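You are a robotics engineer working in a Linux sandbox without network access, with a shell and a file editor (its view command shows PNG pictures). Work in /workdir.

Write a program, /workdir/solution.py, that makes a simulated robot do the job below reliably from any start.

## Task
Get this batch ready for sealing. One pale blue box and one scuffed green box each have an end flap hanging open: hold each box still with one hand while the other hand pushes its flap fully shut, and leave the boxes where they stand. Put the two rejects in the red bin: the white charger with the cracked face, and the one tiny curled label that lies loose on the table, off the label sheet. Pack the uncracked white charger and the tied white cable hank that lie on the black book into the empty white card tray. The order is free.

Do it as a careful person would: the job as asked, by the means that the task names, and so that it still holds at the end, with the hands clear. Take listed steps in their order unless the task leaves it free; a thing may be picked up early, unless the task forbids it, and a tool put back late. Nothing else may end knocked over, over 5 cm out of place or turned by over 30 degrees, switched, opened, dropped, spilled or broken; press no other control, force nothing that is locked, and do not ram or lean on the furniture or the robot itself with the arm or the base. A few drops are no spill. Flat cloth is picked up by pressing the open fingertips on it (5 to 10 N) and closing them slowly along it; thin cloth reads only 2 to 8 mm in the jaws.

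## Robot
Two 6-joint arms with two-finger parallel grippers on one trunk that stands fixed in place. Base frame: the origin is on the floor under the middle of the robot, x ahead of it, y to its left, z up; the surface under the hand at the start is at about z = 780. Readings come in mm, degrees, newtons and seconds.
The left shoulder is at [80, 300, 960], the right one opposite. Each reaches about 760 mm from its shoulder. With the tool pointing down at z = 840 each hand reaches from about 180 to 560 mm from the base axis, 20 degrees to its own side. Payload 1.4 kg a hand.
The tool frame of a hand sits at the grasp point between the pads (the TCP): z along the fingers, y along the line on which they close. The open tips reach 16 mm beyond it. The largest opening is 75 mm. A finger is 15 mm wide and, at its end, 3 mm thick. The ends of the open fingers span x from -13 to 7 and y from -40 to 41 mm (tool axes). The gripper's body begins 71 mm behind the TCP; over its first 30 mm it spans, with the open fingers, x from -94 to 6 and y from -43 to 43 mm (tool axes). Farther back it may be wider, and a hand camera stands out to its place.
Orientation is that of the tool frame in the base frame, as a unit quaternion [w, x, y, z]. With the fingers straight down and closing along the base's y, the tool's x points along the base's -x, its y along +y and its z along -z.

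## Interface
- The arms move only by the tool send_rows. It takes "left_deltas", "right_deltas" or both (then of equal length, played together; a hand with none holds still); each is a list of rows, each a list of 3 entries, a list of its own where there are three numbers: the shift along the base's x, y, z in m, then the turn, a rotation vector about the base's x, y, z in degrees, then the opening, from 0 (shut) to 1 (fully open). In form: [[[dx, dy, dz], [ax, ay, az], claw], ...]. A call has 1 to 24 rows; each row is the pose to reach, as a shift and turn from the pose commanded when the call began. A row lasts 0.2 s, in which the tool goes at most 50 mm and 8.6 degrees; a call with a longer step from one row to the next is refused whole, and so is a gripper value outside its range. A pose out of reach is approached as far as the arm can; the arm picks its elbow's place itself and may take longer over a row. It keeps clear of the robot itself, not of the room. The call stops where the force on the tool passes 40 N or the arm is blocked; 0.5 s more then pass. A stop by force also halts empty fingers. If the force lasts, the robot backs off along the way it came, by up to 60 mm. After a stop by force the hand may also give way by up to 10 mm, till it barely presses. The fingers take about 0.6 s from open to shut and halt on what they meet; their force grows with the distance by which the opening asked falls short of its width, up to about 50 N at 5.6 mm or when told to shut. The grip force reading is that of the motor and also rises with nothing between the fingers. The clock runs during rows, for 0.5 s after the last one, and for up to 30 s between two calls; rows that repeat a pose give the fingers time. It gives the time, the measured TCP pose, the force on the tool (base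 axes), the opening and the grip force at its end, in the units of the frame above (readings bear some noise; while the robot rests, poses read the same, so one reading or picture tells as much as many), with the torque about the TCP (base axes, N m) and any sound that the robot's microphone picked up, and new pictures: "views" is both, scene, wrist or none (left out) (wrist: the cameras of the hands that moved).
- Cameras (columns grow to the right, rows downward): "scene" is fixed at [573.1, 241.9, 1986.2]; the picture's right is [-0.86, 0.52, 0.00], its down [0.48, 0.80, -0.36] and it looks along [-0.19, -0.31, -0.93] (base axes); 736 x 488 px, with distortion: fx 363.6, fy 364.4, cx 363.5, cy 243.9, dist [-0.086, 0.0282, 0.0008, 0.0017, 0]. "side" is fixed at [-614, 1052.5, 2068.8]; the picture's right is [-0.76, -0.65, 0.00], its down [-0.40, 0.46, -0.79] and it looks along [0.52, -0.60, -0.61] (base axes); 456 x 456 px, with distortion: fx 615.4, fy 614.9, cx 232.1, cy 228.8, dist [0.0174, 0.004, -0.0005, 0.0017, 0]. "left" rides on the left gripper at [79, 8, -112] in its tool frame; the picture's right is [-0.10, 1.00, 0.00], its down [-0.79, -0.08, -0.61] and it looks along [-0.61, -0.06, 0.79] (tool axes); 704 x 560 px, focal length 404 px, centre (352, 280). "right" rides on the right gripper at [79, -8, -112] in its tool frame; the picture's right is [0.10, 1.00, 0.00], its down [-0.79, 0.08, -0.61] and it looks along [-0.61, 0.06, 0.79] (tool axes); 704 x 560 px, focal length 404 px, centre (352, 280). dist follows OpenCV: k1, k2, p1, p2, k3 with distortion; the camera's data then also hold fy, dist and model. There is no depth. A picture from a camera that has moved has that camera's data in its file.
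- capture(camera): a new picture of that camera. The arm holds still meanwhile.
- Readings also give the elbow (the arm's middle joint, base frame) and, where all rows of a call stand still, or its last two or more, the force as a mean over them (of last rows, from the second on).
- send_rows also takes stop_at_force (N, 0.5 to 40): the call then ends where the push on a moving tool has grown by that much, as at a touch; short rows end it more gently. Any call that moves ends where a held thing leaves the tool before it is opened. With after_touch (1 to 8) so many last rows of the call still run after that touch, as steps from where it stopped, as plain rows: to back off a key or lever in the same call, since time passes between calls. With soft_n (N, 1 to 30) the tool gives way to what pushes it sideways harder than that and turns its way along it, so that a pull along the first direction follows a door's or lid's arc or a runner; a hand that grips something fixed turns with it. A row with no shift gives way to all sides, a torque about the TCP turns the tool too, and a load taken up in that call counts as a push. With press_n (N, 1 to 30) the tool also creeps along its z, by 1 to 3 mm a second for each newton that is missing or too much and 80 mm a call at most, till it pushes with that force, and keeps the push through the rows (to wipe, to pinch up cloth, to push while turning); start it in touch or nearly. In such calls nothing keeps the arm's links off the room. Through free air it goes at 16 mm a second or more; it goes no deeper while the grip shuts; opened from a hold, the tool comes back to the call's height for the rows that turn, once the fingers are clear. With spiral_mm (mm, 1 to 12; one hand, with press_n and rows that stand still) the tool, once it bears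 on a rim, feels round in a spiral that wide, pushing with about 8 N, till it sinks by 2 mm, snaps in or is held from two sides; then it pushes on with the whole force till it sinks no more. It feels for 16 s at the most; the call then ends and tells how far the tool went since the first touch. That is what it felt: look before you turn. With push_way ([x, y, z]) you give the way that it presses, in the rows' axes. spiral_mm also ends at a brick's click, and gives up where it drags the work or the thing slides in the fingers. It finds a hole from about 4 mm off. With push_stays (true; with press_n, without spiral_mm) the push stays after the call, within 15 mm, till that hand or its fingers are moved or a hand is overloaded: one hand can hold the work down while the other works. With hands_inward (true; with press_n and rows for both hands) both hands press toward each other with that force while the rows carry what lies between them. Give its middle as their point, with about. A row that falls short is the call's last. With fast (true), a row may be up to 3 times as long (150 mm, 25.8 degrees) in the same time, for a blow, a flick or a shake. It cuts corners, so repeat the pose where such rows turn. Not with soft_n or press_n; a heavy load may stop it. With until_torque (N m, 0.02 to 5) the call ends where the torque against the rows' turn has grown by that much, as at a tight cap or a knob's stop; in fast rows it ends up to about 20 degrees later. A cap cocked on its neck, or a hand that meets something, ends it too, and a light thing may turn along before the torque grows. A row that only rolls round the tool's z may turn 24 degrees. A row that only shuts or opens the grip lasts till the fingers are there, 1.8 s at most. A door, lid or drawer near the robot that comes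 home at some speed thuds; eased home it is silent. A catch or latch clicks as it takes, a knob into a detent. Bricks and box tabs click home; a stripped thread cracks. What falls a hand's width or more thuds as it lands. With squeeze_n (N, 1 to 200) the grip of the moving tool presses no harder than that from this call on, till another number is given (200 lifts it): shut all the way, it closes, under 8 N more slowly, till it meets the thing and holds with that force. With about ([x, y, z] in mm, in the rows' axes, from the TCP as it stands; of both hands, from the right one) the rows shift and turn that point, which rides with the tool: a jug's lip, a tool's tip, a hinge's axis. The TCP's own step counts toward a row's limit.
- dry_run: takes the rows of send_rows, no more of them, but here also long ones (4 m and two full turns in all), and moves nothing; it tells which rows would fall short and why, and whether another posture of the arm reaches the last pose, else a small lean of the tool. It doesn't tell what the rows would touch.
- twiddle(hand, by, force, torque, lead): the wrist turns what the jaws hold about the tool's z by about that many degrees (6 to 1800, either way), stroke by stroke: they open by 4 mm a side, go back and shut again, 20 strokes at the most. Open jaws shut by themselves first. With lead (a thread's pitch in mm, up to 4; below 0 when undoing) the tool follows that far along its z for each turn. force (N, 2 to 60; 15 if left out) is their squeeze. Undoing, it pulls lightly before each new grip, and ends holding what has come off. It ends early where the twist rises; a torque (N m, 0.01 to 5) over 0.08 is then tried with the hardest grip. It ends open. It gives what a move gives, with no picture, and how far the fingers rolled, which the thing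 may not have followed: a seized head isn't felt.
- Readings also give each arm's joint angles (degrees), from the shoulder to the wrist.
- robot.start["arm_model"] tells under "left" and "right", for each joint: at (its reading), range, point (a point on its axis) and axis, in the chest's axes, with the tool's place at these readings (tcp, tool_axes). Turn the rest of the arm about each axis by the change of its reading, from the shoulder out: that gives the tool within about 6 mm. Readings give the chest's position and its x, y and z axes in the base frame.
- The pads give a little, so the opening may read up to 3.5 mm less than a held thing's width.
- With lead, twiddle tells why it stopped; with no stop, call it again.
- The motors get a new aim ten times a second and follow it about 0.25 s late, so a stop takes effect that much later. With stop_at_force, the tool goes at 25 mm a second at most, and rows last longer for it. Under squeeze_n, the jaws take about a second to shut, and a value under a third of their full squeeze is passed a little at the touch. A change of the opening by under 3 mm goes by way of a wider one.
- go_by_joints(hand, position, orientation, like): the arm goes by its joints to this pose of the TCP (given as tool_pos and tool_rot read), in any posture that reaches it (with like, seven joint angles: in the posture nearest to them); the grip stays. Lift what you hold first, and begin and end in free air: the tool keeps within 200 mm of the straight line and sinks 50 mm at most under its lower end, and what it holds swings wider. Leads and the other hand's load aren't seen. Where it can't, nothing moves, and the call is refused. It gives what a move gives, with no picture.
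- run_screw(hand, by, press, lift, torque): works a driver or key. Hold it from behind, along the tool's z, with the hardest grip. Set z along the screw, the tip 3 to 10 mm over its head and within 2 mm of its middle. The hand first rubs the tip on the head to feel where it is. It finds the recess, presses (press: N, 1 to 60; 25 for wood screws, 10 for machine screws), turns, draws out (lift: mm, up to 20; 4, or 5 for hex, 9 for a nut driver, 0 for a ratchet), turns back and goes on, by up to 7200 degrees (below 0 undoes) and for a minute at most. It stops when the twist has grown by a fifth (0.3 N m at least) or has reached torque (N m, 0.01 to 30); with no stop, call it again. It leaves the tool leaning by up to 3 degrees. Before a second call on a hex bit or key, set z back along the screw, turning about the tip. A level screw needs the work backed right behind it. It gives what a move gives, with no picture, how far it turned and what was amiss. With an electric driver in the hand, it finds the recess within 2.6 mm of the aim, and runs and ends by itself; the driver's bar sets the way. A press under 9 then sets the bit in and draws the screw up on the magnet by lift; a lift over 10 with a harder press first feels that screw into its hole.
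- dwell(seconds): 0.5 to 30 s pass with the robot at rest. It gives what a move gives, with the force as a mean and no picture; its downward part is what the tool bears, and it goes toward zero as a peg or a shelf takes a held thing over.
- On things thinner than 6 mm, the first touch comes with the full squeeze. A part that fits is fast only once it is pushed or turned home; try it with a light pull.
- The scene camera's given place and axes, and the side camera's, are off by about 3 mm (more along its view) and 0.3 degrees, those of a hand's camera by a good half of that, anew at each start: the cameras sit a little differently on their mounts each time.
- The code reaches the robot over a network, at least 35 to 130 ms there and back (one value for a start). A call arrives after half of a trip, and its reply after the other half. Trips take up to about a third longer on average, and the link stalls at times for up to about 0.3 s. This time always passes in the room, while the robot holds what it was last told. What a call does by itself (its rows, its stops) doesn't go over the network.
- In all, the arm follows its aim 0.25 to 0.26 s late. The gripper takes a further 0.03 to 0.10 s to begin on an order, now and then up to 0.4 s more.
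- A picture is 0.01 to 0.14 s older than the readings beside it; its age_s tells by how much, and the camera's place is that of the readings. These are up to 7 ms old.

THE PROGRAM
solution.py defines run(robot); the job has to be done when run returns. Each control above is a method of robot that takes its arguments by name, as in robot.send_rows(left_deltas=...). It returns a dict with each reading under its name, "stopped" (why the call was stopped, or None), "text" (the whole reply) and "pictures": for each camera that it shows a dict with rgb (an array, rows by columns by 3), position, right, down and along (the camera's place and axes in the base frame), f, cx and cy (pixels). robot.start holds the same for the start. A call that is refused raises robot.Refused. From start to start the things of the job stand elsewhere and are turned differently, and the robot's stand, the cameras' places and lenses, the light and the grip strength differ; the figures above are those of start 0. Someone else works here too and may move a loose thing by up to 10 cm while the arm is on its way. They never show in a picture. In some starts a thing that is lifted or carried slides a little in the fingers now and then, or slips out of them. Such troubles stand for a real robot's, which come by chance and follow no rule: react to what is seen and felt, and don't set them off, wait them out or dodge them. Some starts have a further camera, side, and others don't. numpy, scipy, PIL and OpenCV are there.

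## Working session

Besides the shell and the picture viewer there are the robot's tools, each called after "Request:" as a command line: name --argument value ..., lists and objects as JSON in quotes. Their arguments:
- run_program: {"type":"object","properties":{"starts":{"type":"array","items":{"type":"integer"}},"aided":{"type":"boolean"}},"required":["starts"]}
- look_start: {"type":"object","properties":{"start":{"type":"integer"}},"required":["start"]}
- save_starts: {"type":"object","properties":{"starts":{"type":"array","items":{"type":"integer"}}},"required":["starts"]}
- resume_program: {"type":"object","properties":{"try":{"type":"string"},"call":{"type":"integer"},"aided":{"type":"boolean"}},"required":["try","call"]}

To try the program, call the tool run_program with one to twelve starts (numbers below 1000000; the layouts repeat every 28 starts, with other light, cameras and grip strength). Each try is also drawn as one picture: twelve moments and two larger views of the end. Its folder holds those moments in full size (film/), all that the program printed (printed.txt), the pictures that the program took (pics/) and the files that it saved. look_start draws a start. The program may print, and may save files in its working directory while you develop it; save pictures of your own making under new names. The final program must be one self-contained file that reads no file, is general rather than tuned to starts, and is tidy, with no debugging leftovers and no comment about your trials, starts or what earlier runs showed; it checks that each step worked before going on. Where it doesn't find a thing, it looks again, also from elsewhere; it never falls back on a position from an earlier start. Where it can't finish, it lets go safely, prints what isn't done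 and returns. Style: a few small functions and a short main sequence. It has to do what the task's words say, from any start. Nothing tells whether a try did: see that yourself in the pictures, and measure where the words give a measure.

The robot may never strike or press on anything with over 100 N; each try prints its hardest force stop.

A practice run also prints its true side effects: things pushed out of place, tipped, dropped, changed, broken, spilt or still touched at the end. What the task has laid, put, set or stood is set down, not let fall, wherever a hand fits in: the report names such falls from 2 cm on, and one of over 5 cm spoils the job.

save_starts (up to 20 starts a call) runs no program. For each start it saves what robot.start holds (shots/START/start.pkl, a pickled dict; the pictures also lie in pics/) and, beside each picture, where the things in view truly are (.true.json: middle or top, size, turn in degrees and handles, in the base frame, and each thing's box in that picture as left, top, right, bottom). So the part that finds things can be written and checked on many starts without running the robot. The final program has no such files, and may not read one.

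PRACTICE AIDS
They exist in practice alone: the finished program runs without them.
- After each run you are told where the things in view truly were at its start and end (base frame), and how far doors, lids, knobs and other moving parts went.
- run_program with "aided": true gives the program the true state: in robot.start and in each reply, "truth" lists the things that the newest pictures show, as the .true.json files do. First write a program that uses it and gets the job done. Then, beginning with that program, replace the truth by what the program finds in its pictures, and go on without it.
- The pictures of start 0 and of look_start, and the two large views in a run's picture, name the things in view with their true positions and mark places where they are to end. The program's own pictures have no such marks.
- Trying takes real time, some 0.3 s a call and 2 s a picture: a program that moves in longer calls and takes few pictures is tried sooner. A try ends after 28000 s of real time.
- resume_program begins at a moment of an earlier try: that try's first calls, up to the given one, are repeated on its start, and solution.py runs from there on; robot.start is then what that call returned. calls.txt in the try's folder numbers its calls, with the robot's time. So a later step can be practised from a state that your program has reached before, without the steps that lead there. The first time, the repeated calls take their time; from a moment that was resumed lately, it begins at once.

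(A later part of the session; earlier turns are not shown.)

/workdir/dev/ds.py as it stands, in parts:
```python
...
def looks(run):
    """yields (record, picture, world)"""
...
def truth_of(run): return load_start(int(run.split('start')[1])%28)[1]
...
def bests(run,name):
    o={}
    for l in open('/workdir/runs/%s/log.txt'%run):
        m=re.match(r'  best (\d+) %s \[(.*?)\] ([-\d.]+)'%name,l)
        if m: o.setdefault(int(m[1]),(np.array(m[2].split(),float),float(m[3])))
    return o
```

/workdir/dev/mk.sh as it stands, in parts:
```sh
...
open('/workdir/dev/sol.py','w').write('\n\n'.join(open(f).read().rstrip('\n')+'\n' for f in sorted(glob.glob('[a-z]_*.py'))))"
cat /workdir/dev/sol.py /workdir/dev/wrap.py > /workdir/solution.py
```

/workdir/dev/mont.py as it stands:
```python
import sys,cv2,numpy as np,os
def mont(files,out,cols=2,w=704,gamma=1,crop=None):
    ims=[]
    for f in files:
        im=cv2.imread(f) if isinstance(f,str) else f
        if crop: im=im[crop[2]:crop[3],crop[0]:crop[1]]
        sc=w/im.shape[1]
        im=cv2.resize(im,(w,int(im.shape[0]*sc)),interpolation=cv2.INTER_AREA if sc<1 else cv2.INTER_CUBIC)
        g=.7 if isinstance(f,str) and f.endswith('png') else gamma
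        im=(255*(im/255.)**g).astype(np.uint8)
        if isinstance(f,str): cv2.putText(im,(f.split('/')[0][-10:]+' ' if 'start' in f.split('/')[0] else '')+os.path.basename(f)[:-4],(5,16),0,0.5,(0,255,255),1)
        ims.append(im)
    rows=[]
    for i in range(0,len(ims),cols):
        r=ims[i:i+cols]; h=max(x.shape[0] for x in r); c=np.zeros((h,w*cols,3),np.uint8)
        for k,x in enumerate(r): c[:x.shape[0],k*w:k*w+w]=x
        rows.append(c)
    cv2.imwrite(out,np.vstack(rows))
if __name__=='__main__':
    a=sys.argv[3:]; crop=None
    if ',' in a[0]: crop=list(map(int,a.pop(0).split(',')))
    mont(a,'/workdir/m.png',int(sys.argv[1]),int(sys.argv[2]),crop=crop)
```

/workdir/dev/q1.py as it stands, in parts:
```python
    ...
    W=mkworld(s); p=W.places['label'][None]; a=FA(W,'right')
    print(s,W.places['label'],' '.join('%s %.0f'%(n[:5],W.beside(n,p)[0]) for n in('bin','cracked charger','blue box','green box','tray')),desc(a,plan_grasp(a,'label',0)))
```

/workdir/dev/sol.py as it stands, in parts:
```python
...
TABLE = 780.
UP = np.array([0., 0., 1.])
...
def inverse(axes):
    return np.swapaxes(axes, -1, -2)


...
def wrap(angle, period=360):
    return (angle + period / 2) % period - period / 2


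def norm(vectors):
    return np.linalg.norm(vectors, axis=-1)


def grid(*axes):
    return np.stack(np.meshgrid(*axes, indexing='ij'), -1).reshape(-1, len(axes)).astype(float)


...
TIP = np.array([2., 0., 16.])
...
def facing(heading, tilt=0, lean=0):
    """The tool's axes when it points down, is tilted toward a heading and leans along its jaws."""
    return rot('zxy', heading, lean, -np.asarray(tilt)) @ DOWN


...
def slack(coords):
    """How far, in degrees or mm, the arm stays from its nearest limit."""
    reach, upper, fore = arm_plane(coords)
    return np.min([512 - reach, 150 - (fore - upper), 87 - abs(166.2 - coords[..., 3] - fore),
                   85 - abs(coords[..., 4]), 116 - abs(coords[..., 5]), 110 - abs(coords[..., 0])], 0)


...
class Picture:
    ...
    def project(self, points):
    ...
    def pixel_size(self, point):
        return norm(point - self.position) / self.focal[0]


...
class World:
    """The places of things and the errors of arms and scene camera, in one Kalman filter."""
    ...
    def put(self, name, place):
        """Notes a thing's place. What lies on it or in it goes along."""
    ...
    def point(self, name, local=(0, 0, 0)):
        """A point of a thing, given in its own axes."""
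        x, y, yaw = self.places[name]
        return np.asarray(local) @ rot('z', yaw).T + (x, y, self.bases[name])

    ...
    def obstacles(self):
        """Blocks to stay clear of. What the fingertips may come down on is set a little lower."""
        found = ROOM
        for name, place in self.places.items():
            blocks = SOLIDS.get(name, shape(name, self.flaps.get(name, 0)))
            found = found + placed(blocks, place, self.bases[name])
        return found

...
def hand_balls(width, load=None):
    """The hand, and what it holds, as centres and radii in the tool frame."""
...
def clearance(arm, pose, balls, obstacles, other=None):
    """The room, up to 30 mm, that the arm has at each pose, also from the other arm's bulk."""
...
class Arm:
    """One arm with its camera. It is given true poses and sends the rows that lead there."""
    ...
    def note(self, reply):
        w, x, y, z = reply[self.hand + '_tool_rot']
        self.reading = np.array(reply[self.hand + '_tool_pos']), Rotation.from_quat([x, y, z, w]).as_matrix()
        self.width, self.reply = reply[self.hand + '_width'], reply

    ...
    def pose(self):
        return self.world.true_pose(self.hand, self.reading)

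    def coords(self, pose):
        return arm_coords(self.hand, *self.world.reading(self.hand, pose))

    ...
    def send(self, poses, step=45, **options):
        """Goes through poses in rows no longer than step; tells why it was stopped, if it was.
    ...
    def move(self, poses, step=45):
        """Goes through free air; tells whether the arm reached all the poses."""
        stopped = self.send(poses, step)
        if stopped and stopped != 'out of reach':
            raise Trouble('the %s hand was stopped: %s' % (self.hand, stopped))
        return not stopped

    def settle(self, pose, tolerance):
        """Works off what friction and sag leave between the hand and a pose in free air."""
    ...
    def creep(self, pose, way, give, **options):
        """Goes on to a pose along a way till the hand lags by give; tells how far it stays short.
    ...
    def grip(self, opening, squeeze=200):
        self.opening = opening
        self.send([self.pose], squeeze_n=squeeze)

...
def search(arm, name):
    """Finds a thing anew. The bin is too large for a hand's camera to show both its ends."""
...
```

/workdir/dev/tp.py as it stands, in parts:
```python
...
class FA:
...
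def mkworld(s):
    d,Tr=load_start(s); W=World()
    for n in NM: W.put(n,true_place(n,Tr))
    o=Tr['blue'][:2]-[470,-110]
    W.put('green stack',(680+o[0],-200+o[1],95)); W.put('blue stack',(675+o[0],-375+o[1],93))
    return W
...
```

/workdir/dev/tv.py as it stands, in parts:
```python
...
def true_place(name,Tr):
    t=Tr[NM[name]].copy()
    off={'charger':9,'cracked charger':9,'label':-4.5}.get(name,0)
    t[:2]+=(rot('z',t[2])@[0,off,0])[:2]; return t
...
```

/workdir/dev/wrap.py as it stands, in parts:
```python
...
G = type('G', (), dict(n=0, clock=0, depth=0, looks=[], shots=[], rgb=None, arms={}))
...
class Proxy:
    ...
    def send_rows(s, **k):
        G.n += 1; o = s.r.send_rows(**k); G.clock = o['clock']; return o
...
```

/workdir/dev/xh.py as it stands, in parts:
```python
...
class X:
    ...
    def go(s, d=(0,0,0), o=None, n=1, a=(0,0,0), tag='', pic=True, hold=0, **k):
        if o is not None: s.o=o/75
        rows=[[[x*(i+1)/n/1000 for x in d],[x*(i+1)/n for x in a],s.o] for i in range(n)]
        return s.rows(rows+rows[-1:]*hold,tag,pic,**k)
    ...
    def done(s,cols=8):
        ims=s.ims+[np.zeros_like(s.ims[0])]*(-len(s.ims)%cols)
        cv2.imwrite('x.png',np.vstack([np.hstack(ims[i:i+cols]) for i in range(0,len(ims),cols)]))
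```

Request:
resume_program --try "024_start42" --call 291 --aided true

```text
start 42: the program ran to its end; ended at 588 s after 8 calls; force stops 0; side effects: none; picture: runs/026_start42/film.png
truly, at the start (base frame, mm): unsealed speaker box middle [570.0, -110.0, 811.0], turned -90.0 degrees; flap of the unsealed speaker box middle [479.0, -110.0, 801.0], turned to 51.4 degrees (shut 0.0, open 70.0); scuffed charger box middle [420.0, 60.0, 799.0], turned 0.0 degrees; flap of the scuffed charger box middle [420.0, -28.0, 802.0], turned to 47.6 degrees (shut 0.0, open 70.0); cracked wall charger middle [526.0, -216.0, 793.0], turned -162.0 degrees; reject bin top [483.0, -430.0, 784.0], turned 161.0 degrees; curled stray label middle [480.0, -250.0, 780.0], turned -90.0 degrees; wall charger middle [514.0, 407.0, 806.0], turned -127.0 degrees; card tray inside top [600.0, 33.0, 782.0], turned -121.0 degrees; tied cable hank middle [587.0, 324.0, 801.0], turned 116.0 degrees; rear flap of the scuffed charger box middle [420.0, 134.0, 796.0], turned to 0.0 degrees (shut 0.0, open 70.0); curled stray label end middle [474.0, -250.0, 784.0], turned to -64.0 degrees (shut 0.0, open 90.0); tally book middle [550.0, 370.0, 786.0], turned 0.0 degrees; reject bin middle [483.0, -430.0, 842.0], turned 161.0 degrees; card tray middle [420.0, 60.0, 796.0], turned 0.0 degrees; pocket speaker middle [576.0, -110.0, 805.0], turned -90.0 degrees
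truly, at the end (base frame, mm): unsealed speaker box middle [574.0, -111.0, 811.0], turned -88.0 degrees; flap of the unsealed speaker box middle [509.0, -113.0, 812.0], turned to -0.0 degrees (shut 0.0, open 70.0); scuffed charger box middle [420.0, 60.0, 799.0], turned 0.0 degrees; flap of the scuffed charger box middle [420.0, -14.0, 796.0], turned to 0.0 degrees (shut 0.0, open 70.0); cracked wall charger middle [496.0, -389.0, 797.0], turned 161.0 degrees; reject bin top [483.0, -430.0, 784.0], turned 161.0 degrees; curled stray label middle [480.0, -250.0, 780.0], turned -90.0 degrees; wall charger middle [590.0, 17.0, 797.0], turned -116.0 degrees; card tray inside top [599.0, 35.0, 782.0], turned -121.0 degrees; tied cable hank middle [616.0, 64.0, 791.0], turned 64.0 degrees; curled stray label end middle [471.0, -250.0, 780.0], turned to -0.1 degrees (shut 0.0, open 90.0); rear flap of the scuffed charger box middle [420.0, 134.0, 796.0], turned to 0.0 degrees (shut 0.0, open 70.0); pocket speaker middle [580.0, -110.0, 805.0], turned -88.0 degrees; reject bin middle [483.0, -430.0, 842.0], turned 161.0 degrees; card tray middle [599.0, 35.0, 793.0], turned -121.0 degrees; flap of the sealed charger box marked b middle [698.0, -219.0, 799.0], turned to 0.0 degrees (shut 0.0, open 70.0)
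truly, parts that move: flap of the unsealed speaker box turns from 0 (shut) to 70 (open) degrees: 51.4 at the start, -0 to 51.4 on the way, -0 at the end; flap of the scuffed charger box turns from 0 (shut) to 70 (open) degrees: 47.6 at the start, 0 to 47.6 on the way, 0 at the end; rear flap of the scuffed charger box turns from 0 (shut) to 70 (open) degrees: 0 at the start, 0 to 0 on the way, 0 at the end; curled stray label end turns from 0 (shut) to 90 (open) degrees: -64 at the start, -64 to -0.1 on the way, -0.1 at the end; flap of the sealed charger box marked b turns from 0 (shut) to 70 (open) degrees: 0 at the start, 0 to 0 on the way, 0 at the end
down0 [ 479.7 -249.7  795.5] w 32.1 g 0.0 F [1.4, 0.0, 2.7]  [('label', [480.0, -250.0, 780.0], 0, None), ('l end', [471.0, -250.0, 780.0], None, -0.1)]
down1 [ 480.  -250.1  795.2] w 32.1 g 0.0 F [1.0, -0.8, 4.6]  [('label', [480.0, -250.0, 780.0], 0, None), ('l end', [471.0, -250.0, 780.0], None, -0.1)]
down2 [ 480.2 -250.5  794.8] w 32.1 g 0.1 F [-2.5, -0.4, 4.8]  [('label', [480.0, -250.0, 780.0], 0, None), ('l end', [471.0, -250.0, 780.0], None, -0.1)]
down3 [ 480.4 -250.2  794.6] w 32.1 g 0.0 F [3.1, -0.1, 5.2]  [('label', [480.0, -250.0, 780.0], 0, None), ('l end', [471.0, -250.0, 780.0], None, -0.1)]
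close [ 480.8 -249.5  794.7] w 22.7 g 2.2 F [4.9, 0.5, 5.9]  [('label', [480.0, -250.0, 780.0], 0, None), ('l end', [471.0, -250.0, 780.0], None, -0.1)]
lift [ 475.7 -250.2  801.1] w 0.0 g 42.1 F [-4.6, -0.8, 0.0]  [('label', [480.0, -250.0, 780.0], 0, None), ('l end', [471.0, -250.0, 780.0], None, -0.1)]
lift [ 473.6 -250.7  820.6] w 0.0 g 42.4 F [-0.8, 0.0, -2.0]  [('label', [480.0, -250.0, 780.0], 0, None), ('l end', [471.0, -250.0, 780.0], None, -0.1)]
open [ 475.3 -251.   822.6] w 32.1 g 0.1 F [1.1, 0.5, -0.4]  [('label', [480.0, -250.0, 780.0], 0, None), ('l end', [471.0, -250.0, 780.0], None, -0.1)]
```

```bash
cd /workdir; cp dev/xh.py solution.py; cat >> solution.py <<'E'
def run(robot):
    x=X(robot)
    x.go((0,0,-12),n=4,hold=1,tag='down')
    x.go(o=22,tag='c22',squeeze_n=20,hold=3)
    x.go(o=16,tag='c16',hold=3)
    x.go(o=11,tag='c11',hold=3)
    x.go(o=6,tag='c6',hold=3)
    x.go(o=0,tag='c0',hold=3)
    x.go((0,0,25),n=6,tag='lift')
    x.go((0,0,25),n=6,tag='lift')
    x.go(o=32,tag='open',squeeze_n=200)
    x.done(5)
E
```

```text
(no output)
```

Request:
resume_program --try "024_start42" --call 291 --aided true

```text
start 42: the program ran to its end; ended at 588 s after 9 calls; force stops 0; side effects: none; picture: runs/027_start42/film.png
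truly, at the start (base frame, mm): unsealed speaker box middle [570.0, -110.0, 811.0], turned -90.0 degrees; flap of the unsealed speaker box middle [479.0, -110.0, 801.0], turned to 51.4 degrees (shut 0.0, open 70.0); scuffed charger box middle [420.0, 60.0, 799.0], turned 0.0 degrees; flap of the scuffed charger box middle [420.0, -28.0, 802.0], turned to 47.6 degrees (shut 0.0, open 70.0); cracked wall charger middle [526.0, -216.0, 793.0], turned -162.0 degrees; reject bin top [483.0, -430.0, 784.0], turned 161.0 degrees; curled stray label middle [480.0, -250.0, 780.0], turned -90.0 degrees; wall charger middle [514.0, 407.0, 806.0], turned -127.0 degrees; card tray inside top [600.0, 33.0, 782.0], turned -121.0 degrees; tied cable hank middle [587.0, 324.0, 801.0], turned 116.0 degrees; rear flap of the scuffed charger box middle [420.0, 134.0, 796.0], turned to 0.0 degrees (shut 0.0, open 70.0); curled stray label end middle [474.0, -250.0, 784.0], turned to -64.0 degrees (shut 0.0, open 90.0); tally book middle [550.0, 370.0, 786.0], turned 0.0 degrees; reject bin middle [483.0, -430.0, 842.0], turned 161.0 degrees; card tray middle [420.0, 60.0, 796.0], turned 0.0 degrees; pocket speaker middle [576.0, -110.0, 805.0], turned -90.0 degrees
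truly, at the end (base frame, mm): unsealed speaker box middle [574.0, -111.0, 811.0], turned -88.0 degrees; flap of the unsealed speaker box middle [509.0, -113.0, 812.0], turned to -0.0 degrees (shut 0.0, open 70.0); scuffed charger box middle [420.0, 60.0, 799.0], turned 0.0 degrees; flap of the scuffed charger box middle [420.0, -14.0, 796.0], turned to 0.0 degrees (shut 0.0, open 70.0); cracked wall charger middle [496.0, -389.0, 797.0], turned 161.0 degrees; reject bin top [483.0, -430.0, 784.0], turned 161.0 degrees; curled stray label middle [480.0, -250.0, 780.0], turned -90.0 degrees; wall charger middle [590.0, 17.0, 797.0], turned -116.0 degrees; card tray inside top [599.0, 35.0, 782.0], turned -121.0 degrees; tied cable hank middle [616.0, 64.0, 791.0], turned 64.0 degrees; curled stray label end middle [471.0, -250.0, 780.0], turned to -0.3 degrees (shut 0.0, open 90.0); rear flap of the scuffed charger box middle [420.0, 134.0, 796.0], turned to 0.0 degrees (shut 0.0, open 70.0); pocket speaker middle [580.0, -110.0, 805.0], turned -88.0 degrees; reject bin middle [483.0, -430.0, 842.0], turned 161.0 degrees; card tray middle [599.0, 35.0, 793.0], turned -121.0 degrees; flap of the sealed charger box marked b middle [698.0, -219.0, 799.0], turned to 0.0 degrees (shut 0.0, open 70.0)
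truly, parts that move: flap of the unsealed speaker box turns from 0 (shut) to 70 (open) degrees: 51.4 at the start, -0 to 51.4 on the way, -0 at the end; flap of the scuffed charger box turns from 0 (shut) to 70 (open) degrees: 47.6 at the start, 0 to 47.6 on the way, 0 at the end; rear flap of the scuffed charger box turns from 0 (shut) to 70 (open) degrees: 0 at the start, 0 to 0 on the way, 0 at the end; curled stray label end turns from 0 (shut) to 90 (open) degrees: -64 at the start, -64 to -0.1 on the way, -0.3 at the end; flap of the sealed charger box marked b turns from 0 (shut) to 70 (open) degrees: 0 at the start, 0 to 0 on the way, 0 at the end
down [ 480.7 -249.8  794.7] w 32.1 g 0.0 F [1.5, 0.0, 5.7]  [('label', [480.0, -250.0, 780.0], 0, None), ('l end', [471.0, -250.0, 780.0], None, -0.1)]
c22 [ 480.9 -248.9  794.6] w 22.7 g 2.0 F [-2.2, -0.3, 5.5]  [('label', [480.0, -250.0, 780.0], 0, None), ('l end', [471.0, -250.0, 780.0], None, -0.1)]
c16 [ 481.1 -248.8  794.6] w 15.9 g 0.9 F [-1.4, 0.4, 5.5]  [('label', [480.0, -250.0, 780.0], 0, None), ('l end', [471.0, -250.0, 780.0], None, -0.1)]
c11 [ 481.5 -248.5  794.7] w 11.6 g 0.2 F [7.0, 1.5, 5.9]  [('label', [480.0, -250.0, 780.0], 1, None), ('l end', [471.0, -250.0, 780.0], None, -0.4)]
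c6 [ 481.  -248.5  794.5] w 7.0 g 0.6 F [-2.0, -0.4, 5.3]  [('label', [480.0, -250.0, 780.0], 1, None), ('l end', [471.0, -250.0, 780.0], None, -0.4)]
c0 [ 480.8 -248.9  794.4] w 0.0 g 1.0 F [-4.5, -0.6, 5.5]  [('label', [480.0, -250.0, 780.0], 1, None), ('l end', [471.0, -250.0, 780.0], None, -0.3)]
lift [ 476.1 -249.9  802.8] w 0.0 g 1.1 F [-1.3, -0.1, -0.8]  [('label', [480.0, -250.0, 780.0], 0, None), ('l end', [471.0, -250.0, 780.0], None, -0.3)]
lift [ 473.5 -250.1  822.3] w 0.0 g 0.9 F [-2.9, 0.0, -2.2]  [('label', [480.0, -250.0, 780.0], 0, None), ('l end', [471.0, -250.0, 780.0], None, -0.3)]
open [ 474.4 -250.1  823.4] w 32.1 g 0.0 F [4.8, 0.1, -1.0]  [('label', [480.0, -250.0, 780.0], 0, None), ('l end', [471.0, -250.0, 780.0], None, -0.3)]
```

```bash
cd /workdir; cp dev/xh.py solution.py; cat >> solution.py <<'E'
def run(robot):
    x=X(robot)
    x.go(tag='at')
    x.go((0,0,-3),o=22,n=1,hold=2,tag='c22')
    x.go((0,0,-2),o=17,n=1,hold=2,tag='c17')
    x.go(o=0,tag='close',squeeze_n=2)
    x.go((0,0,25),n=6,tag='lift')
    x.go((-10,10,25),n=6,tag='lift')
    x.done(6)
E
```

```text
(no output)
```

Request:
resume_program --try "024_start37" --call 43 --aided true

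```text
start 37: the program ran to its end; ended at 120 s after 6 calls; force stops 0; side effects: none; picture: runs/028_start37/film.png
truly, at the start (base frame, mm): unsealed speaker box middle [570.0, -160.0, 811.0], turned -90.0 degrees; flap of the unsealed speaker box middle [479.0, -160.0, 801.0], turned to 51.4 degrees (shut 0.0, open 70.0); scuffed charger box middle [420.0, 10.0, 799.0], turned 0.0 degrees; flap of the scuffed charger box middle [420.0, -78.0, 802.0], turned to 47.6 degrees (shut 0.0, open 70.0); cracked wall charger middle [547.0, -281.0, 793.0], turned 76.0 degrees; reject bin top [419.0, -446.0, 784.0], turned -177.0 degrees; curled stray label middle [480.0, -300.0, 780.0], turned -90.0 degrees; wall charger middle [511.0, 366.0, 806.0], turned 78.0 degrees; card tray inside top [588.0, 38.0, 782.0], turned 156.0 degrees; tied cable hank middle [524.0, 279.0, 801.0], turned 174.0 degrees; curled stray label end middle [474.0, -300.0, 784.0], turned to -64.0 degrees (shut 0.0, open 90.0); reject bin middle [419.0, -446.0, 842.0], turned -177.0 degrees; tally book middle [550.0, 320.0, 786.0], turned 0.0 degrees; rear flap of the scuffed charger box middle [420.0, 84.0, 796.0], turned to 0.0 degrees (shut 0.0, open 70.0); flap of the sealed charger box marked b middle [698.0, -269.0, 799.0], turned to 0.0 degrees (shut 0.0, open 70.0); seal end of the sealed speaker box marked f middle [711.0, -382.0, 903.0], turned to 90.0 degrees (shut 0.0, open 90.0)
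truly, at the end (base frame, mm): unsealed speaker box middle [570.0, -160.0, 811.0], turned -90.0 degrees; flap of the unsealed speaker box middle [479.0, -160.0, 801.0], turned to 51.4 degrees (shut 0.0, open 70.0); scuffed charger box middle [420.0, 10.0, 799.0], turned 0.0 degrees; flap of the scuffed charger box middle [420.0, -78.0, 802.0], turned to 47.6 degrees (shut 0.0, open 70.0); cracked wall charger middle [547.0, -281.0, 793.0], turned 76.0 degrees; reject bin top [419.0, -446.0, 784.0], turned -177.0 degrees; curled stray label middle [504.0, -310.0, 782.0], turned -4.0 degrees; wall charger middle [511.0, 366.0, 806.0], turned 78.0 degrees; card tray inside top [588.0, 38.0, 782.0], turned 156.0 degrees; tied cable hank middle [524.0, 279.0, 801.0], turned 174.0 degrees; reject bin middle [419.0, -446.0, 842.0], turned -177.0 degrees; pocket speaker middle [576.0, -160.0, 805.0], turned -90.0 degrees; flap of the sealed speaker box marked d middle [709.0, -380.0, 812.0], turned to 0.0 degrees (shut 0.0, open 70.0); flap of the sealed speaker box marked f middle [708.0, -381.0, 874.0], turned to -0.0 degrees (shut 0.0, open 70.0); seal end of the sealed speaker box marked f middle [711.0, -382.0, 903.0], turned to 90.0 degrees (shut 0.0, open 90.0); sealed charger box marked b middle [772.0, -260.0, 798.0], turned 97.0 degrees
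truly, parts that move: flap of the unsealed speaker box turns from 0 (shut) to 70 (open) degrees: 51.4 at the start, 51.4 to 51.4 on the way, 51.4 at the end; flap of the scuffed charger box turns from 0 (shut) to 70 (open) degrees: 47.6 at the start, 47.6 to 47.6 on the way, 47.6 at the end; curled stray label end turns from 0 (shut) to 90 (open) degrees: -64 at the start, -64 to -62.4 on the way, -62.4 at the end; rear flap of the scuffed charger box turns from 0 (shut) to 70 (open) degrees: 0 at the start, 0 to 0 on the way, 0 at the end; flap of the sealed charger box marked b turns from 0 (shut) to 70 (open) degrees: 0 at the start, 0 to 0 on the way, 0 at the end; seal end of the sealed speaker box marked f turns from 0 (shut) to 90 (open) degrees: 90 at the start, 90 to 90 on the way, 90 at the end; flap of the loosely sealed speaker box turns from 0 (shut) to 70 (open) degrees: -0 at the start, -0 to -0 on the way, -0 at the end; end of the label in the first column of the first  turns from 0 (shut) to 90 (open) degrees: -0 at the start, -0 to -0 on the way, -0 at the end
at [ 472.  -295.9  799.9] w 31.6 g 0.0 F [0.2, 0.6, 1.8]  [('label', [480.0, -300.0, 780.0], 0, None), ('l end', [474.0, -300.0, 784.0], None, -64.0)]
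c22 [ 471.4 -296.2  796.9] w 21.6 g 0.1 F [-1.2, 0.2, 1.6]  [('label', [480.0, -300.0, 780.0], 0, None), ('l end', [474.0, -300.0, 784.0], None, -64.0)]
c17 [ 471.8 -296.1  796.1] w 16.6 g 0.0 F [0.6, 0.2, 3.0]  [('label', [480.0, -300.0, 780.0], 0, None), ('l end', [474.0, -300.0, 784.0], None, -63.8)]
close [ 471.7 -296.9  796.2] w 12.6 g 6.3 F [-0.9, 0.2, 3.6]  [('label', [480.0, -300.0, 780.0], 0, None), ('l end', [474.0, -300.0, 784.0], None, -62.4)]
lift [ 466.7 -297.5  799.9] w 0.0 g 1.6 F [-1.5, -0.5, -0.2] stopped in row 6 (right hand): the held thing left the tool; the commanded pose is now the measured one [('label', [504.0, -310.0, 782.0], 149, None)]
lift [ 458.  -287.4  820. ] w 0.0 g 1.8 F [1.4, 0.8, -1.0]  [('label', [504.0, -310.0, 782.0], 149, None)]
```

```bash
cd /workdir; cp $(ls -d runs/*_start37 | tail -1)/x.png m.png
```

```text
(no output)
```

View /workdir/m.png

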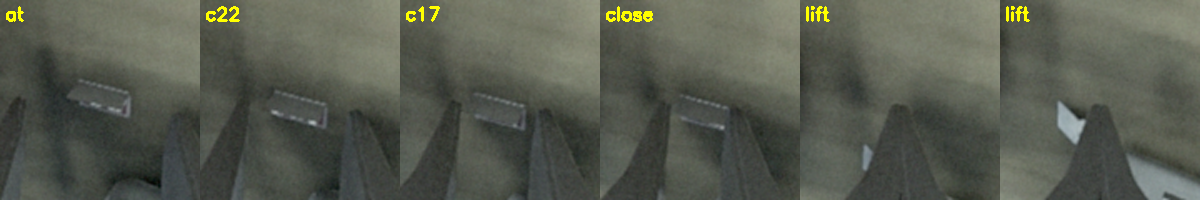

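```bash
cd /workdir/dev; cat > l2.py <<'E'
from ds import *
import sys
runs=sorted(os.path.basename(d) for d in glob.glob('/workdir/runs/02[34]_*')); ims=[]; data=[]
for run in runs:
    B=bests(run,'label'); Tr=truth_of(run); t=true_place('label',Tr); out=[]
    T=open('/workdir/runs/%s/log.txt'%run).read(); m=re.search(r' +(\d+) .*\n  =lower',T); end=int(m[1]) if '38' not in run else 60
    for l,g in looks(run):
        if l['n'] in B and l['n']<end:
            p,W=g(); pl,sc=B[l['n']]
            off=W.places['blue box'][:2]-Tr['blue'][:2]
            c=np.r_[t[:2]+off,782]; v=p.position-c; u=p.project(c)
            if not(20<u[0]<684 and 20<u[1]<540): continue
            ang=np.degrees(np.arctan2(-v[0],v[2]))
            out.append('%d a%.0f d%.0f e(%.1f %.1f %.0f) %.2f'%(l['n'],ang,norm(v),*(pl[:2]-c[:2]),wrap(pl[2]+90),sc))
            data.append((run,l['n'],p,np.r_[c[:2],-90],pl))
            h=int(16/p.pixel_size(c)); im=cv2.getRectSubPix((255*(p.rgb[...,::-1]/255)**.65).astype(np.uint8),(2*h,2*h),tuple(map(float,u)))
            im=cv2.resize(im,(150,150),interpolation=cv2.INTER_CUBIC); cv2.putText(im,'%s/%d a%.0f'%(run[9:],l['n'],ang),(3,12),0,.45,(0,255,255),1); ims.append((ang,im))
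    print(run[9:],' | '.join(out))
ims=[i for a,i in sorted(ims,key=lambda x:x[0])]; ims+=[0*ims[0]]*(-len(ims)%10)
cv2.imwrite('/workdir/m.png',np.vstack([np.hstack(ims[i:i+10]) for i in range(0,len(ims),10)]))
pickle.dump(data,open('/tmp/labels.pkl','wb'))
E
python3 l2.py
```

```text
29 34 a26 d270 e(0.0 -0.4 6) 0.48 | 36 a23 d236 e(0.5 0.1 -0) 0.55 | 38 a31 d170 e(0.1 -0.2 1) 0.42
34 37 a27 d270 e(0.6 0.4 -2) 0.38 | 39 a19 d238 e(0.3 0.2 -2) 0.47 | 41 a27 d170 e(0.9 0.0 2) 0.47
35 37 a27 d265 e(-0.2 0.2 -0) 0.49 | 39 a19 d234 e(-0.0 0.8 -2) 0.57 | 41 a27 d167 e(0.4 0.6 1) 0.49
41 36 a37 d268 e(5.6 -0.7 1) 0.40 | 38 a22 d235 e(0.5 -1.3 -1) 0.55 | 40 a32 d171 e(0.4 -1.3 3) 0.42
28 35 a25 d268 e(-0.3 1.1 2) 0.44 | 37 a19 d236 e(-0.4 1.0 -1) 0.51 | 39 a27 d171 e(-0.1 0.9 2) 0.50
30 31 a25 d266 e(1.2 0.2 2) 0.46 | 33 a19 d235 e(0.7 0.4 -1) 0.57 | 35 a28 d170 e(0.7 0.2 1) 0.50
31 34 a26 d268 e(0.1 0.2 -3) 0.48 | 36 a50 d230 e(2.5 0.7 4) 0.25 | 38 a27 d266 e(-0.5 -0.0 6) 0.43 | 40 a42 d232 e(4.2 0.2 5) 0.36 | 42 a53 d162 e(1.3 -0.1 8) 0.23
32 38 a28 d272 e(0.2 0.5 -2) 0.46 | 40 a24 d236 e(-0.1 0.4 -1) 0.52 | 42 a32 d170 e(-0.5 -0.3 4) 0.39
33 34 a26 d270 e(1.0 -0.1 0) 0.52 | 36 a20 d236 e(0.2 -0.2 1) 0.56 | 38 a28 d171 e(0.6 -0.6 3) 0.49
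36 33 a25 d269 e(-0.3 0.4 -0) 0.52 | 35 a23 d235 e(-0.3 0.4 -1) 0.54 | 37 a32 d168 e(-0.5 0.2 2) 0.32
37 36 a40 d285 e(5.8 0.7 0) 0.34 | 38 a38 d235 e(6.3 0.8 -4) 0.37 | 40 a47 d165 e(4.2 1.9 -6) 0.30
38 34 a30 d286 e(3.5 -2.1 89) 0.28 | 41 a43 d390 e(30.9 -97.9 65) 0.17 | 43 a42 d321 e(-183.7 35.0 92) 0.18
39 33 a26 d271 e(-0.5 1.1 -4) 0.42 | 35 a28 d235 e(-0.3 0.8 0) 0.40 | 37 a36 d171 e(5.3 0.2 0) 0.39
40 34 a26 d268 e(-0.2 0.4 2) 0.42 | 36 a20 d236 e(0.0 0.3 -0) 0.55 | 38 a28 d170 e(0.2 0.6 2) 0.44
42 34 a24 d317 e(1.1 -0.1 6) 0.41 | 37 a28 d242 e(0.1 -0.9 -2) 0.45 | 39 a35 d172 e(4.8 -1.6 -3) 0.37
43 34 a25 d272 e(-0.6 1.2 -2) 0.51 | 36 a19 d238 e(-0.1 1.3 -0) 0.54 | 38 a26 d171 e(-0.2 1.1 -1) 0.51
```

View /workdir/m.png

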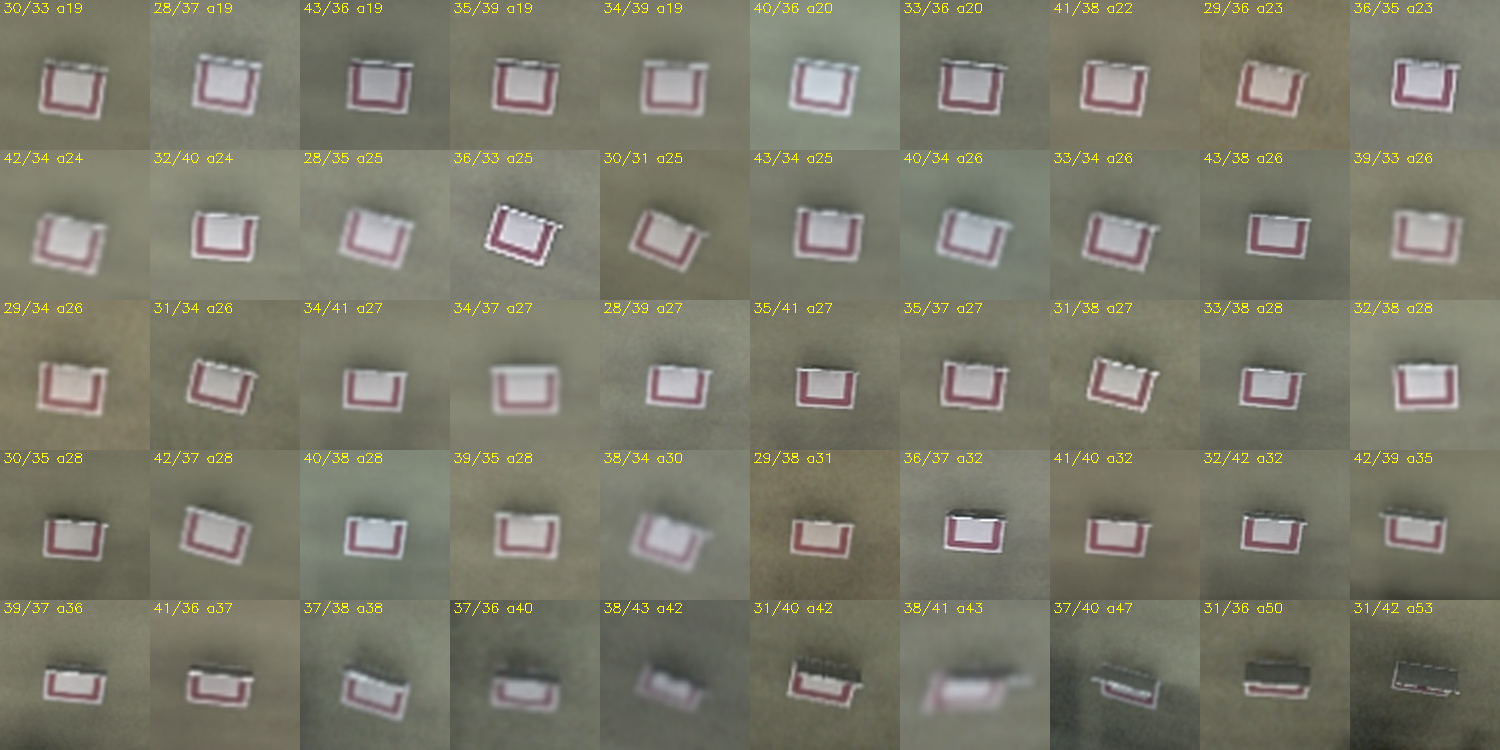

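```bash
cd /workdir/dev; cat > ex.py <<'E'
"""python3 ex.py RUN LOOKN body.py : solution.py = sol + wrap + restored state + body(robot, left, right, world)"""
import sys,pickle,base64
from sol import *
run,n,body=sys.argv[1],int(sys.argv[2]),sys.argv[3]
L=pickle.load(open('/workdir/runs/%s/looks.pkl'%run,'rb'))
l=[x for x in L if x['n']<=n][-1]
arms={x['cam']:{k:x['arm'][k] for k in('zero','eye')} for x in L if x['arm']}
w={k:v for k,v in l['world'].items() if k in('state','cov','places','bases','flaps')}
blob=base64.b64encode(pickle.dumps((w,arms))).decode()
src=open('sol.py').read()+open('wrap.py').read()+'''
import base64
def T(arm,tag='',pic=True):
    r=arm.reply; t=[(x['name'][-5:],x['centre'],x.get('yaw',x.get('turn')),x.get('tilt'),x.get('now')) for x in r.get('truth',[]) if WATCH in x['name']]
    if pic:
        o=arm.robot.r.send_rows(**{arm.hand+'_deltas':[[[0,0,0],[0,0,0],arm.opening/75]]},views='wrist'); G.n+=1
        t=[(x['name'][-5:],x['centre'],x.get('tilt'),x.get('now')) for x in o.get('truth',[]) if WATCH in x['name']]
        im=(255*(o['pictures'][arm.hand]['rgb'][...,::-1]/255)**.65).astype(np.uint8)
        im=cv2.resize(im[232-ZOOM-10:232+ZOOM-10,352-ZOOM:352+ZOOM],(200,200),interpolation=cv2.INTER_CUBIC); cv2.putText(im,tag,(5,20),0,.6,(0,255,255),2); IMS.append(im)
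    print(tag,arm.pose[0],'w',arm.width,'g',r[arm.hand+'_grasp_force'],r['stopped'] or '',t)
IMS=[]; WATCH='stray'; ZOOM=60
def run(robot):
    robot=Proxy(robot); w,eyes=pickle.loads(base64.b64decode(%r)); world=World(); world.__dict__.update(w); arms=[]
    start=robot.start if 'left_tool_pos' in robot.start else robot.r.dwell(seconds=.5)
    for h in('left','right'):
        a=Arm.__new__(Arm); a.robot,a.world,a.hand=robot,world,h; a.load=None; a.way_down,a.preload,a.berth=[],None,2; a.note(start); a.opening=a.width
        a.eye,a.zero=eyes[h]['eye'],eyes[h]['zero']; a.seen_from=a.reading; arms.append(a)
    arms[0].other,arms[1].other=arms[::-1]
    try: body(robot,*arms,world)
    except Exception: print(traceback.format_exc()[-900:])
    if IMS:
        ims=IMS+[0*IMS[0]]*(-len(IMS)%%8); cv2.imwrite('x.png',np.vstack([np.hstack(ims[i:i+8]) for i in range(0,len(ims),8)]))
    for l in G.looks:
        if l['arm'] and l['arm']['load']: l['arm']['load'] = tuple(l['arm']['load'])[:3] + (None,)
    pickle.dump(G.looks, open('looks.pkl', 'wb'))
'''%blob+open(body).read()
open('/workdir/solution.py','w').write(src)
E
cat > b.py <<'E'
def body(robot,left,arm,world):
    off=world.places['blue box'][:2]-(570,-160); world.put('label',(*(off+(475.5,-300)),-90))
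    axes=facing(0,25,-16); p=world.point('label',(0,-2,0))-axes@TIP
    def at(w,h):
        tips=grid((-4,6),(-w/2-2,w/2+2),[16])@axes.T+p
        return p+(TABLE+h-tips[:,2].min())*UP,axes
    arm.opening=26
    arm.settle(at(26,20),2); arm.creep(at(26,8),-UP,28); arm.creep(at(26,1),-UP,28); T(arm,'at')
    arm.opening=17; arm.send([at(17,0)]*3); T(arm,'c17')
    arm.grip(0,2); T(arm,'shut')
    arm.move([at(12,25)],5); T(arm,'lift')
    arm.move([(at(12,70)[0]+(-20,20,0),axes)],8); T(arm,'lift')
E
python3 ex.py 024_start37 40 b.py
```

```text
(no output)
```

Request:
resume_program --try "024_start37" --call 39 --aided true

```text
start 37: the program ran to its end; ended at 123 s after 15 calls; force stops 0; side effects: none; picture: runs/029_start37/film.png
truly, at the start (base frame, mm): unsealed speaker box middle [570.0, -160.0, 811.0], turned -90.0 degrees; flap of the unsealed speaker box middle [479.0, -160.0, 801.0], turned to 51.4 degrees (shut 0.0, open 70.0); scuffed charger box middle [420.0, 10.0, 799.0], turned 0.0 degrees; flap of the scuffed charger box middle [420.0, -78.0, 802.0], turned to 47.6 degrees (shut 0.0, open 70.0); cracked wall charger middle [547.0, -281.0, 793.0], turned 76.0 degrees; reject bin top [419.0, -446.0, 784.0], turned -177.0 degrees; curled stray label middle [480.0, -300.0, 780.0], turned -90.0 degrees; wall charger middle [511.0, 366.0, 806.0], turned 78.0 degrees; card tray inside top [588.0, 38.0, 782.0], turned 156.0 degrees; tied cable hank middle [524.0, 279.0, 801.0], turned 174.0 degrees; curled stray label end middle [474.0, -300.0, 784.0], turned to -64.0 degrees (shut 0.0, open 90.0); reject bin middle [419.0, -446.0, 842.0], turned -177.0 degrees; tally book middle [550.0, 320.0, 786.0], turned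 0.0 degrees; rear flap of the scuffed charger box middle [420.0, 84.0, 796.0], turned to 0.0 degrees (shut 0.0, open 70.0); flap of the sealed charger box marked b middle [698.0, -269.0, 799.0], turned to 0.0 degrees (shut 0.0, open 70.0); seal end of the sealed speaker box marked f middle [711.0, -382.0, 903.0], turned to 90.0 degrees (shut 0.0, open 90.0)
truly, at the end (base frame, mm): unsealed speaker box middle [570.0, -160.0, 811.0], turned -90.0 degrees; flap of the unsealed speaker box middle [479.0, -160.0, 801.0], turned to 51.4 degrees (shut 0.0, open 70.0); scuffed charger box middle [420.0, 10.0, 799.0], turned 0.0 degrees; flap of the scuffed charger box middle [420.0, -78.0, 802.0], turned to 47.6 degrees (shut 0.0, open 70.0); cracked wall charger middle [547.0, -281.0, 793.0], turned 76.0 degrees; reject bin top [419.0, -446.0, 784.0], turned -177.0 degrees; curled stray label middle [480.0, -300.0, 780.0], turned -90.0 degrees; wall charger middle [511.0, 366.0, 806.0], turned 78.0 degrees; card tray inside top [588.0, 38.0, 782.0], turned 156.0 degrees; tied cable hank middle [524.0, 279.0, 801.0], turned 174.0 degrees; curled stray label end middle [471.0, -300.0, 780.0], turned to -0.2 degrees (shut 0.0, open 90.0); reject bin middle [419.0, -446.0, 842.0], turned -177.0 degrees; pocket speaker middle [576.0, -160.0, 805.0], turned -90.0 degrees; flap of the sealed speaker box marked f middle [708.0, -381.0, 874.0], turned to -0.0 degrees (shut 0.0, open 70.0); seal label middle [707.0, -379.0, 837.0], turned 97.0 degrees; seal label middle [707.0, -382.0, 899.0], turned 94.0 degrees
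truly, parts that move: flap of the unsealed speaker box turns from 0 (shut) to 70 (open) degrees: 51.4 at the start, 51.4 to 51.4 on the way, 51.4 at the end; flap of the scuffed charger box turns from 0 (shut) to 70 (open) degrees: 47.6 at the start, 47.6 to 47.6 on the way, 47.6 at the end; curled stray label end turns from 0 (shut) to 90 (open) degrees: -64 at the start, -64 to -0.2 on the way, -0.2 at the end; rear flap of the scuffed charger box turns from 0 (shut) to 70 (open) degrees: 0 at the start, 0 to 0 on the way, 0 at the end; flap of the sealed charger box marked b turns from 0 (shut) to 70 (open) degrees: 0 at the start, 0 to 0 on the way, 0 at the end; seal end of the sealed speaker box marked f turns from 0 (shut) to 90 (open) degrees: 90 at the start, 90 to 90 on the way, 90 at the end; flap of the loosely sealed speaker box turns from 0 (shut) to 70 (open) degrees: -0 at the start, -0 to -0 on the way, -0 at the end; end of the label in the first column of the first  turns from 0 (shut) to 90 (open) degrees: -0 at the start, -0 to -0 on the way, -0 at the end
at [ 471.8 -295.3  801.5] w 25.6 g 0.1  [('label', [480.0, -300.0, 780.0], 0, None), ('l end', [474.0, -300.0, 784.0], None, -64.0)]
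c17 [ 469.3 -295.3  798.6] w 16.6 g 0.1  [('label', [480.0, -300.0, 780.0], 0, None), ('l end', [474.0, -300.0, 784.0], None, -64.0)]
shut [ 463.5 -292.6  796.2] w 0.0 g 37.3  [('label', [480.0, -300.0, 780.0], 0, None), ('l end', [471.0, -300.0, 780.0], None, -0.2)]
lift [ 470.9 -297.3  815.1] w 0.0 g 37.2  [('label', [480.0, -300.0, 780.0], 0, None), ('l end', [471.0, -300.0, 780.0], None, -0.2)]
lift [ 451.1 -278.6  868.2] w 0.0 g 37.6  [('label', [480.0, -300.0, 780.0], 0, None), ('l end', [471.0, -300.0, 780.0], None, -0.2)]
```

```bash
cd /workdir; cp $(ls -d runs/*_start37 | tail -1)/x.png m.png
```

```text
(no output)
```

View /workdir/m.png

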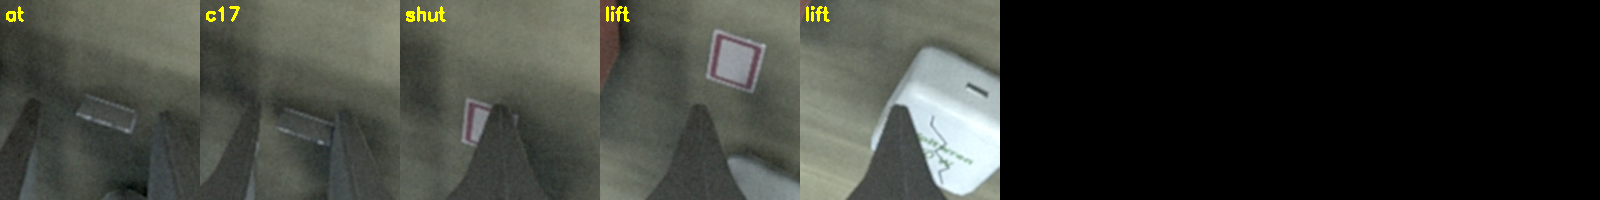

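```bash
cd /workdir/dev; cat > q2.py <<'E'
from tp import *
for s in (9,14):
  W=mkworld(s); a=FA(W,'right'); del W.places['cracked charger']; ob=W.obstacles()
  for width in (24,):
   for lean in (0,-4):
    print('layout',s,'w',width,'lean',lean); tilts=np.arange(-20,66,5); print('    ',' '.join('%3d'%t for t in tilts))
    for head in (-100,-90,-80,-40,-30,-20,-10,0,10,20,30,40,80,90,100):
        axes=facing(head+0*tilts,tilts,lean); pos=W.point('label',(0,-2,0))-axes@TIP
        tips=grid((-4,6),(-width/2-2,width/2+2),[16])@inverse(axes)+pos[:,None]; pos[:,2]+=TABLE+1-tips[...,2].min(1)
        room=clearance(a,(pos,axes),hand_balls(width),ob); sl=slack(a.coords((pos,axes)))
        print('%4d'%head,' '.join('%3.0f'%r if k>0 else '  .' for r,k in zip(room,sl)))
E
python3 q2.py
```

```text
layout 9 w 24 lean 0
     -20 -15 -10  -5   0   5  10  15  20  25  30  35  40  45  50  55  60  65
-100 -17 -16 -18 -20 -25 -27 -24 -18 -16 -14 -12 -15   .   .   .   .   .   .
 -90 -28 -29 -29 -29 -28 -27 -24 -18 -13 -15 -13 -13 -14 -13 -21   .   .   .
 -80 -42 -43 -40 -35 -31 -27 -24 -18 -13 -15 -13 -11  -7 -12  -8  -5 -17 -31
 -40 -15 -17 -17 -17 -18 -23 -22 -16 -16 -14 -14 -13 -10  -8   2  -4 -17 -31
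 -30   . -14 -18 -13 -17 -20 -20 -15 -16 -15 -14 -13 -10  -9  -2  -4 -17 -31
 -20   . -16 -14 -15 -15 -16 -17 -15 -14 -16 -13 -14 -10  -9  -6  -4 -17 -31
 -10   . -11 -16 -12 -15 -12 -17 -12 -16 -10 -14 -13 -10  -9  -8  -6 -17 -31
   0   .   . -12 -17 -10 -17 -11 -16 -13 -16 -12 -11 -11 -13 -13 -14 -17 -31
  10   .  -5  -6 -12 -16 -11 -16 -14 -16 -16 -17 -16 -13 -12 -12 -20 -30 -31
  20   .  -1  -4  -7 -13 -14 -15 -15 -21 -20 -26 -24 -19 -18 -18 -20 -33 -36
  30   .   1  -1  -3  -8 -15 -13 -17 -14 -14 -17 -23 -27 -25 -23 -22 -25 -38
  40 -14  -7  -3   0  -3  -9 -16 -14 -16 -16 -17 -13 -16 -17 -19 -20 -20 -33
  80 -18 -14  -7  -2  -6  -8  -8 -14 -16 -19 -23 -26 -21 -19 -17 -27 -38 -34
  90 -14 -12  -8  -3  -9 -13 -13 -14 -16 -20 -23 -25 -27 -29 -29   .   .   .
 100  -7  -3   1  -5 -12 -19 -25 -24 -23 -22 -23 -26   .   .   .   .   .   .
layout 9 w 24 lean -4
     -20 -15 -10  -5   0   5  10  15  20  25  30  35  40  45  50  55  60  65
-100 -20 -23 -26 -28 -28 -26 -24 -19 -13 -16 -13 -16 -23   .   .   .   .   .
 -90 -36 -37 -38 -34 -30 -26 -24 -18 -13 -16 -14 -11 -10 -11 -19   .   .   .
 -80 -35 -35 -36 -34 -30 -26 -23 -17 -15 -14 -14 -11  -7 -14 -10  -7 -16 -30
 -40   . -16 -16 -15 -15 -17 -16 -14 -13 -15 -13 -10  -8  -5   3  -3 -16 -30
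 -30   . -17 -13 -16 -13 -15 -14 -15 -13 -13 -13 -10  -9  -6  -1  -3 -16 -30
 -20   .   . -17 -13 -15 -14 -14 -15 -13 -14 -12 -13 -13  -6  -4  -3 -16 -30
 -10   .   . -14 -14 -16 -14 -16 -15 -15 -14 -15 -13 -13  -9  -7  -3 -16 -30
   0   .   . -11 -16 -16 -17 -16 -16 -15 -16 -15 -13 -13 -12 -10 -13 -16 -30
  10   .  -4  -6 -13 -17 -16 -17 -15 -15 -14 -16 -15 -13 -11  -9 -15 -22 -30
  20   .  -0  -4  -8 -15 -16 -17 -17 -26 -24 -28 -23 -18 -19 -17 -22 -36 -43
  30   .  -3   1  -4 -10 -17 -12 -16 -15 -16 -20 -25 -27 -24 -22 -21 -24 -37
  40 -16  -9  -7  -1  -6 -14 -16 -16 -16 -16 -15 -15 -16 -18 -20 -20 -22 -37
  80 -18 -13  -4   1  -3  -3  -7 -16 -16 -17 -21 -22 -18 -17 -15 -21 -29 -32
  90 -10  -9  -5  -1  -5  -7  -6 -15 -17 -18 -22 -24 -20 -21 -21   .   .   .
 100  -7  -0   1  -3 -11 -18 -23 -24 -26 -28 -26 -25   .   .   .   .   .   .
layout 14 w 24 lean 0
     -20 -15 -10  -5   0   5  10  15  20  25  30  35  40  45  50  55  60  65
-100 -25 -26 -29 -35 -31 -21 -16 -12 -16 -14   .   .   .   .   .   .   .   .
 -90 -16 -17 -27 -31 -30 -20 -15 -14 -14 -13  -8  -3 -14   .   .   .   .   .
 -80 -16 -17 -17 -22 -24 -17 -15 -15 -15 -13  -9  -2  -5 -12  -8  -5   .   .
 -40 -13 -13 -10 -10  -8 -11  -8 -10  -7 -10  -8  -5  -1   3   6  -4 -17 -31
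 -30   . -13 -11  -5  -6  -5  -6  -6  -6  -4  -5  -4  -2   1   5  -4 -17 -31
 -20   .  -1  -1  -3  -3  -3  -3  -3  -3  -3  -3  -3  -3  -1   0  -4 -17 -31
 -10   .   6   6   1  -2  -4  -5  -4  -5  -5  -4  -5  -5  -4  -2  -4 -17 -31
   0   .   .   6   6   1  -3  -6  -9  -7  -8  -8  -8  -7  -8  -8  -6 -17 -31
  10   .   .   6   6   6  -1  -6 -10 -11 -12 -11 -12 -12 -11 -10 -10 -17 -31
  20   .   .   6   6   6   3  -4 -10 -16 -16 -17 -17 -13 -15 -16 -16 -17 -31
  30   .   1   6   6   6   6   0  -9 -16 -16 -18 -16 -15 -17 -16 -15 -17 -31
  40   .  -7  -3   2   4   4   2  -3 -10 -14 -14 -16 -19 -16 -17 -16 -17 -31
  80 -18 -14  -7  -2  -7 -10 -11 -15 -14 -15 -16 -22 -29 -34 -27 -26 -24 -31
  90 -14 -12  -8  -1  -4  -8  -9  -9 -11 -12 -15 -21 -29 -30 -24 -19 -21   .
 100  -7  -3   5   4   0  -0  -3  -0  -5 -12 -16 -18 -23 -21   .   .   .   .
layout 14 w 24 lean -4
     -20 -15 -10  -5   0   5  10  15  20  25  30  35  40  45  50  55  60  65
-100 -17 -18 -28 -32 -29 -19 -15 -14 -15 -12  -5   .   .   .   .   .   .   .
 -90 -17 -16 -20 -23 -23 -16 -16 -13 -15 -13  -7  -0 -10 -11   .   .   .   .
 -80 -21 -16 -14 -17 -16 -17 -13 -17 -13 -10 -10  -3  -7 -14 -10  -7   .   .
 -40   . -11  -8  -4  -2  -3  -1  -3  -0  -2   0   3   6   6   6  -3 -16 -30
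 -30   .  -9  -7   0   1   2   1   2   2   3   3   5   6   6   6  -3 -16 -30
 -20   .   .   5   4   4   4   4   4   4   4   5   5   6   6   6  -3 -16 -30
 -10   .   .   6   6   5   4   2   2   3   2   3   3   3   4   5  -3 -16 -30
   0   .   .   6   6   6   4   1  -1  -1  -1  -1  -1  -0  -1  -0  -3 -16 -30
  10   .   .   6   6   6   6   1  -4  -6  -5  -6  -6  -6  -4  -5  -5 -16 -30
  20   .   6   6   6   6   6   2  -4 -10 -12 -12 -12  -8 -11 -11  -9 -16 -30
  30   .  -3   5   6   6   6   3  -4 -11 -17 -17 -15 -16 -14 -15 -16 -16 -30
  40   .  -9  -7  -1   6   6   6  -2 -10 -18 -17 -17 -16 -16 -17 -17 -17 -30
  80 -18 -13  -4  -4 -11 -16 -16 -15 -13 -15 -17 -23 -29 -33 -36 -34 -32 -30
  90 -10  -9  -5  -1  -5  -9 -11 -15 -13 -15 -15 -23 -29 -33 -26 -20 -16   .
 100  -7  -0   3   1  -4  -7 -10  -8 -11 -15 -14 -22 -28 -28   .   .   .   .
```

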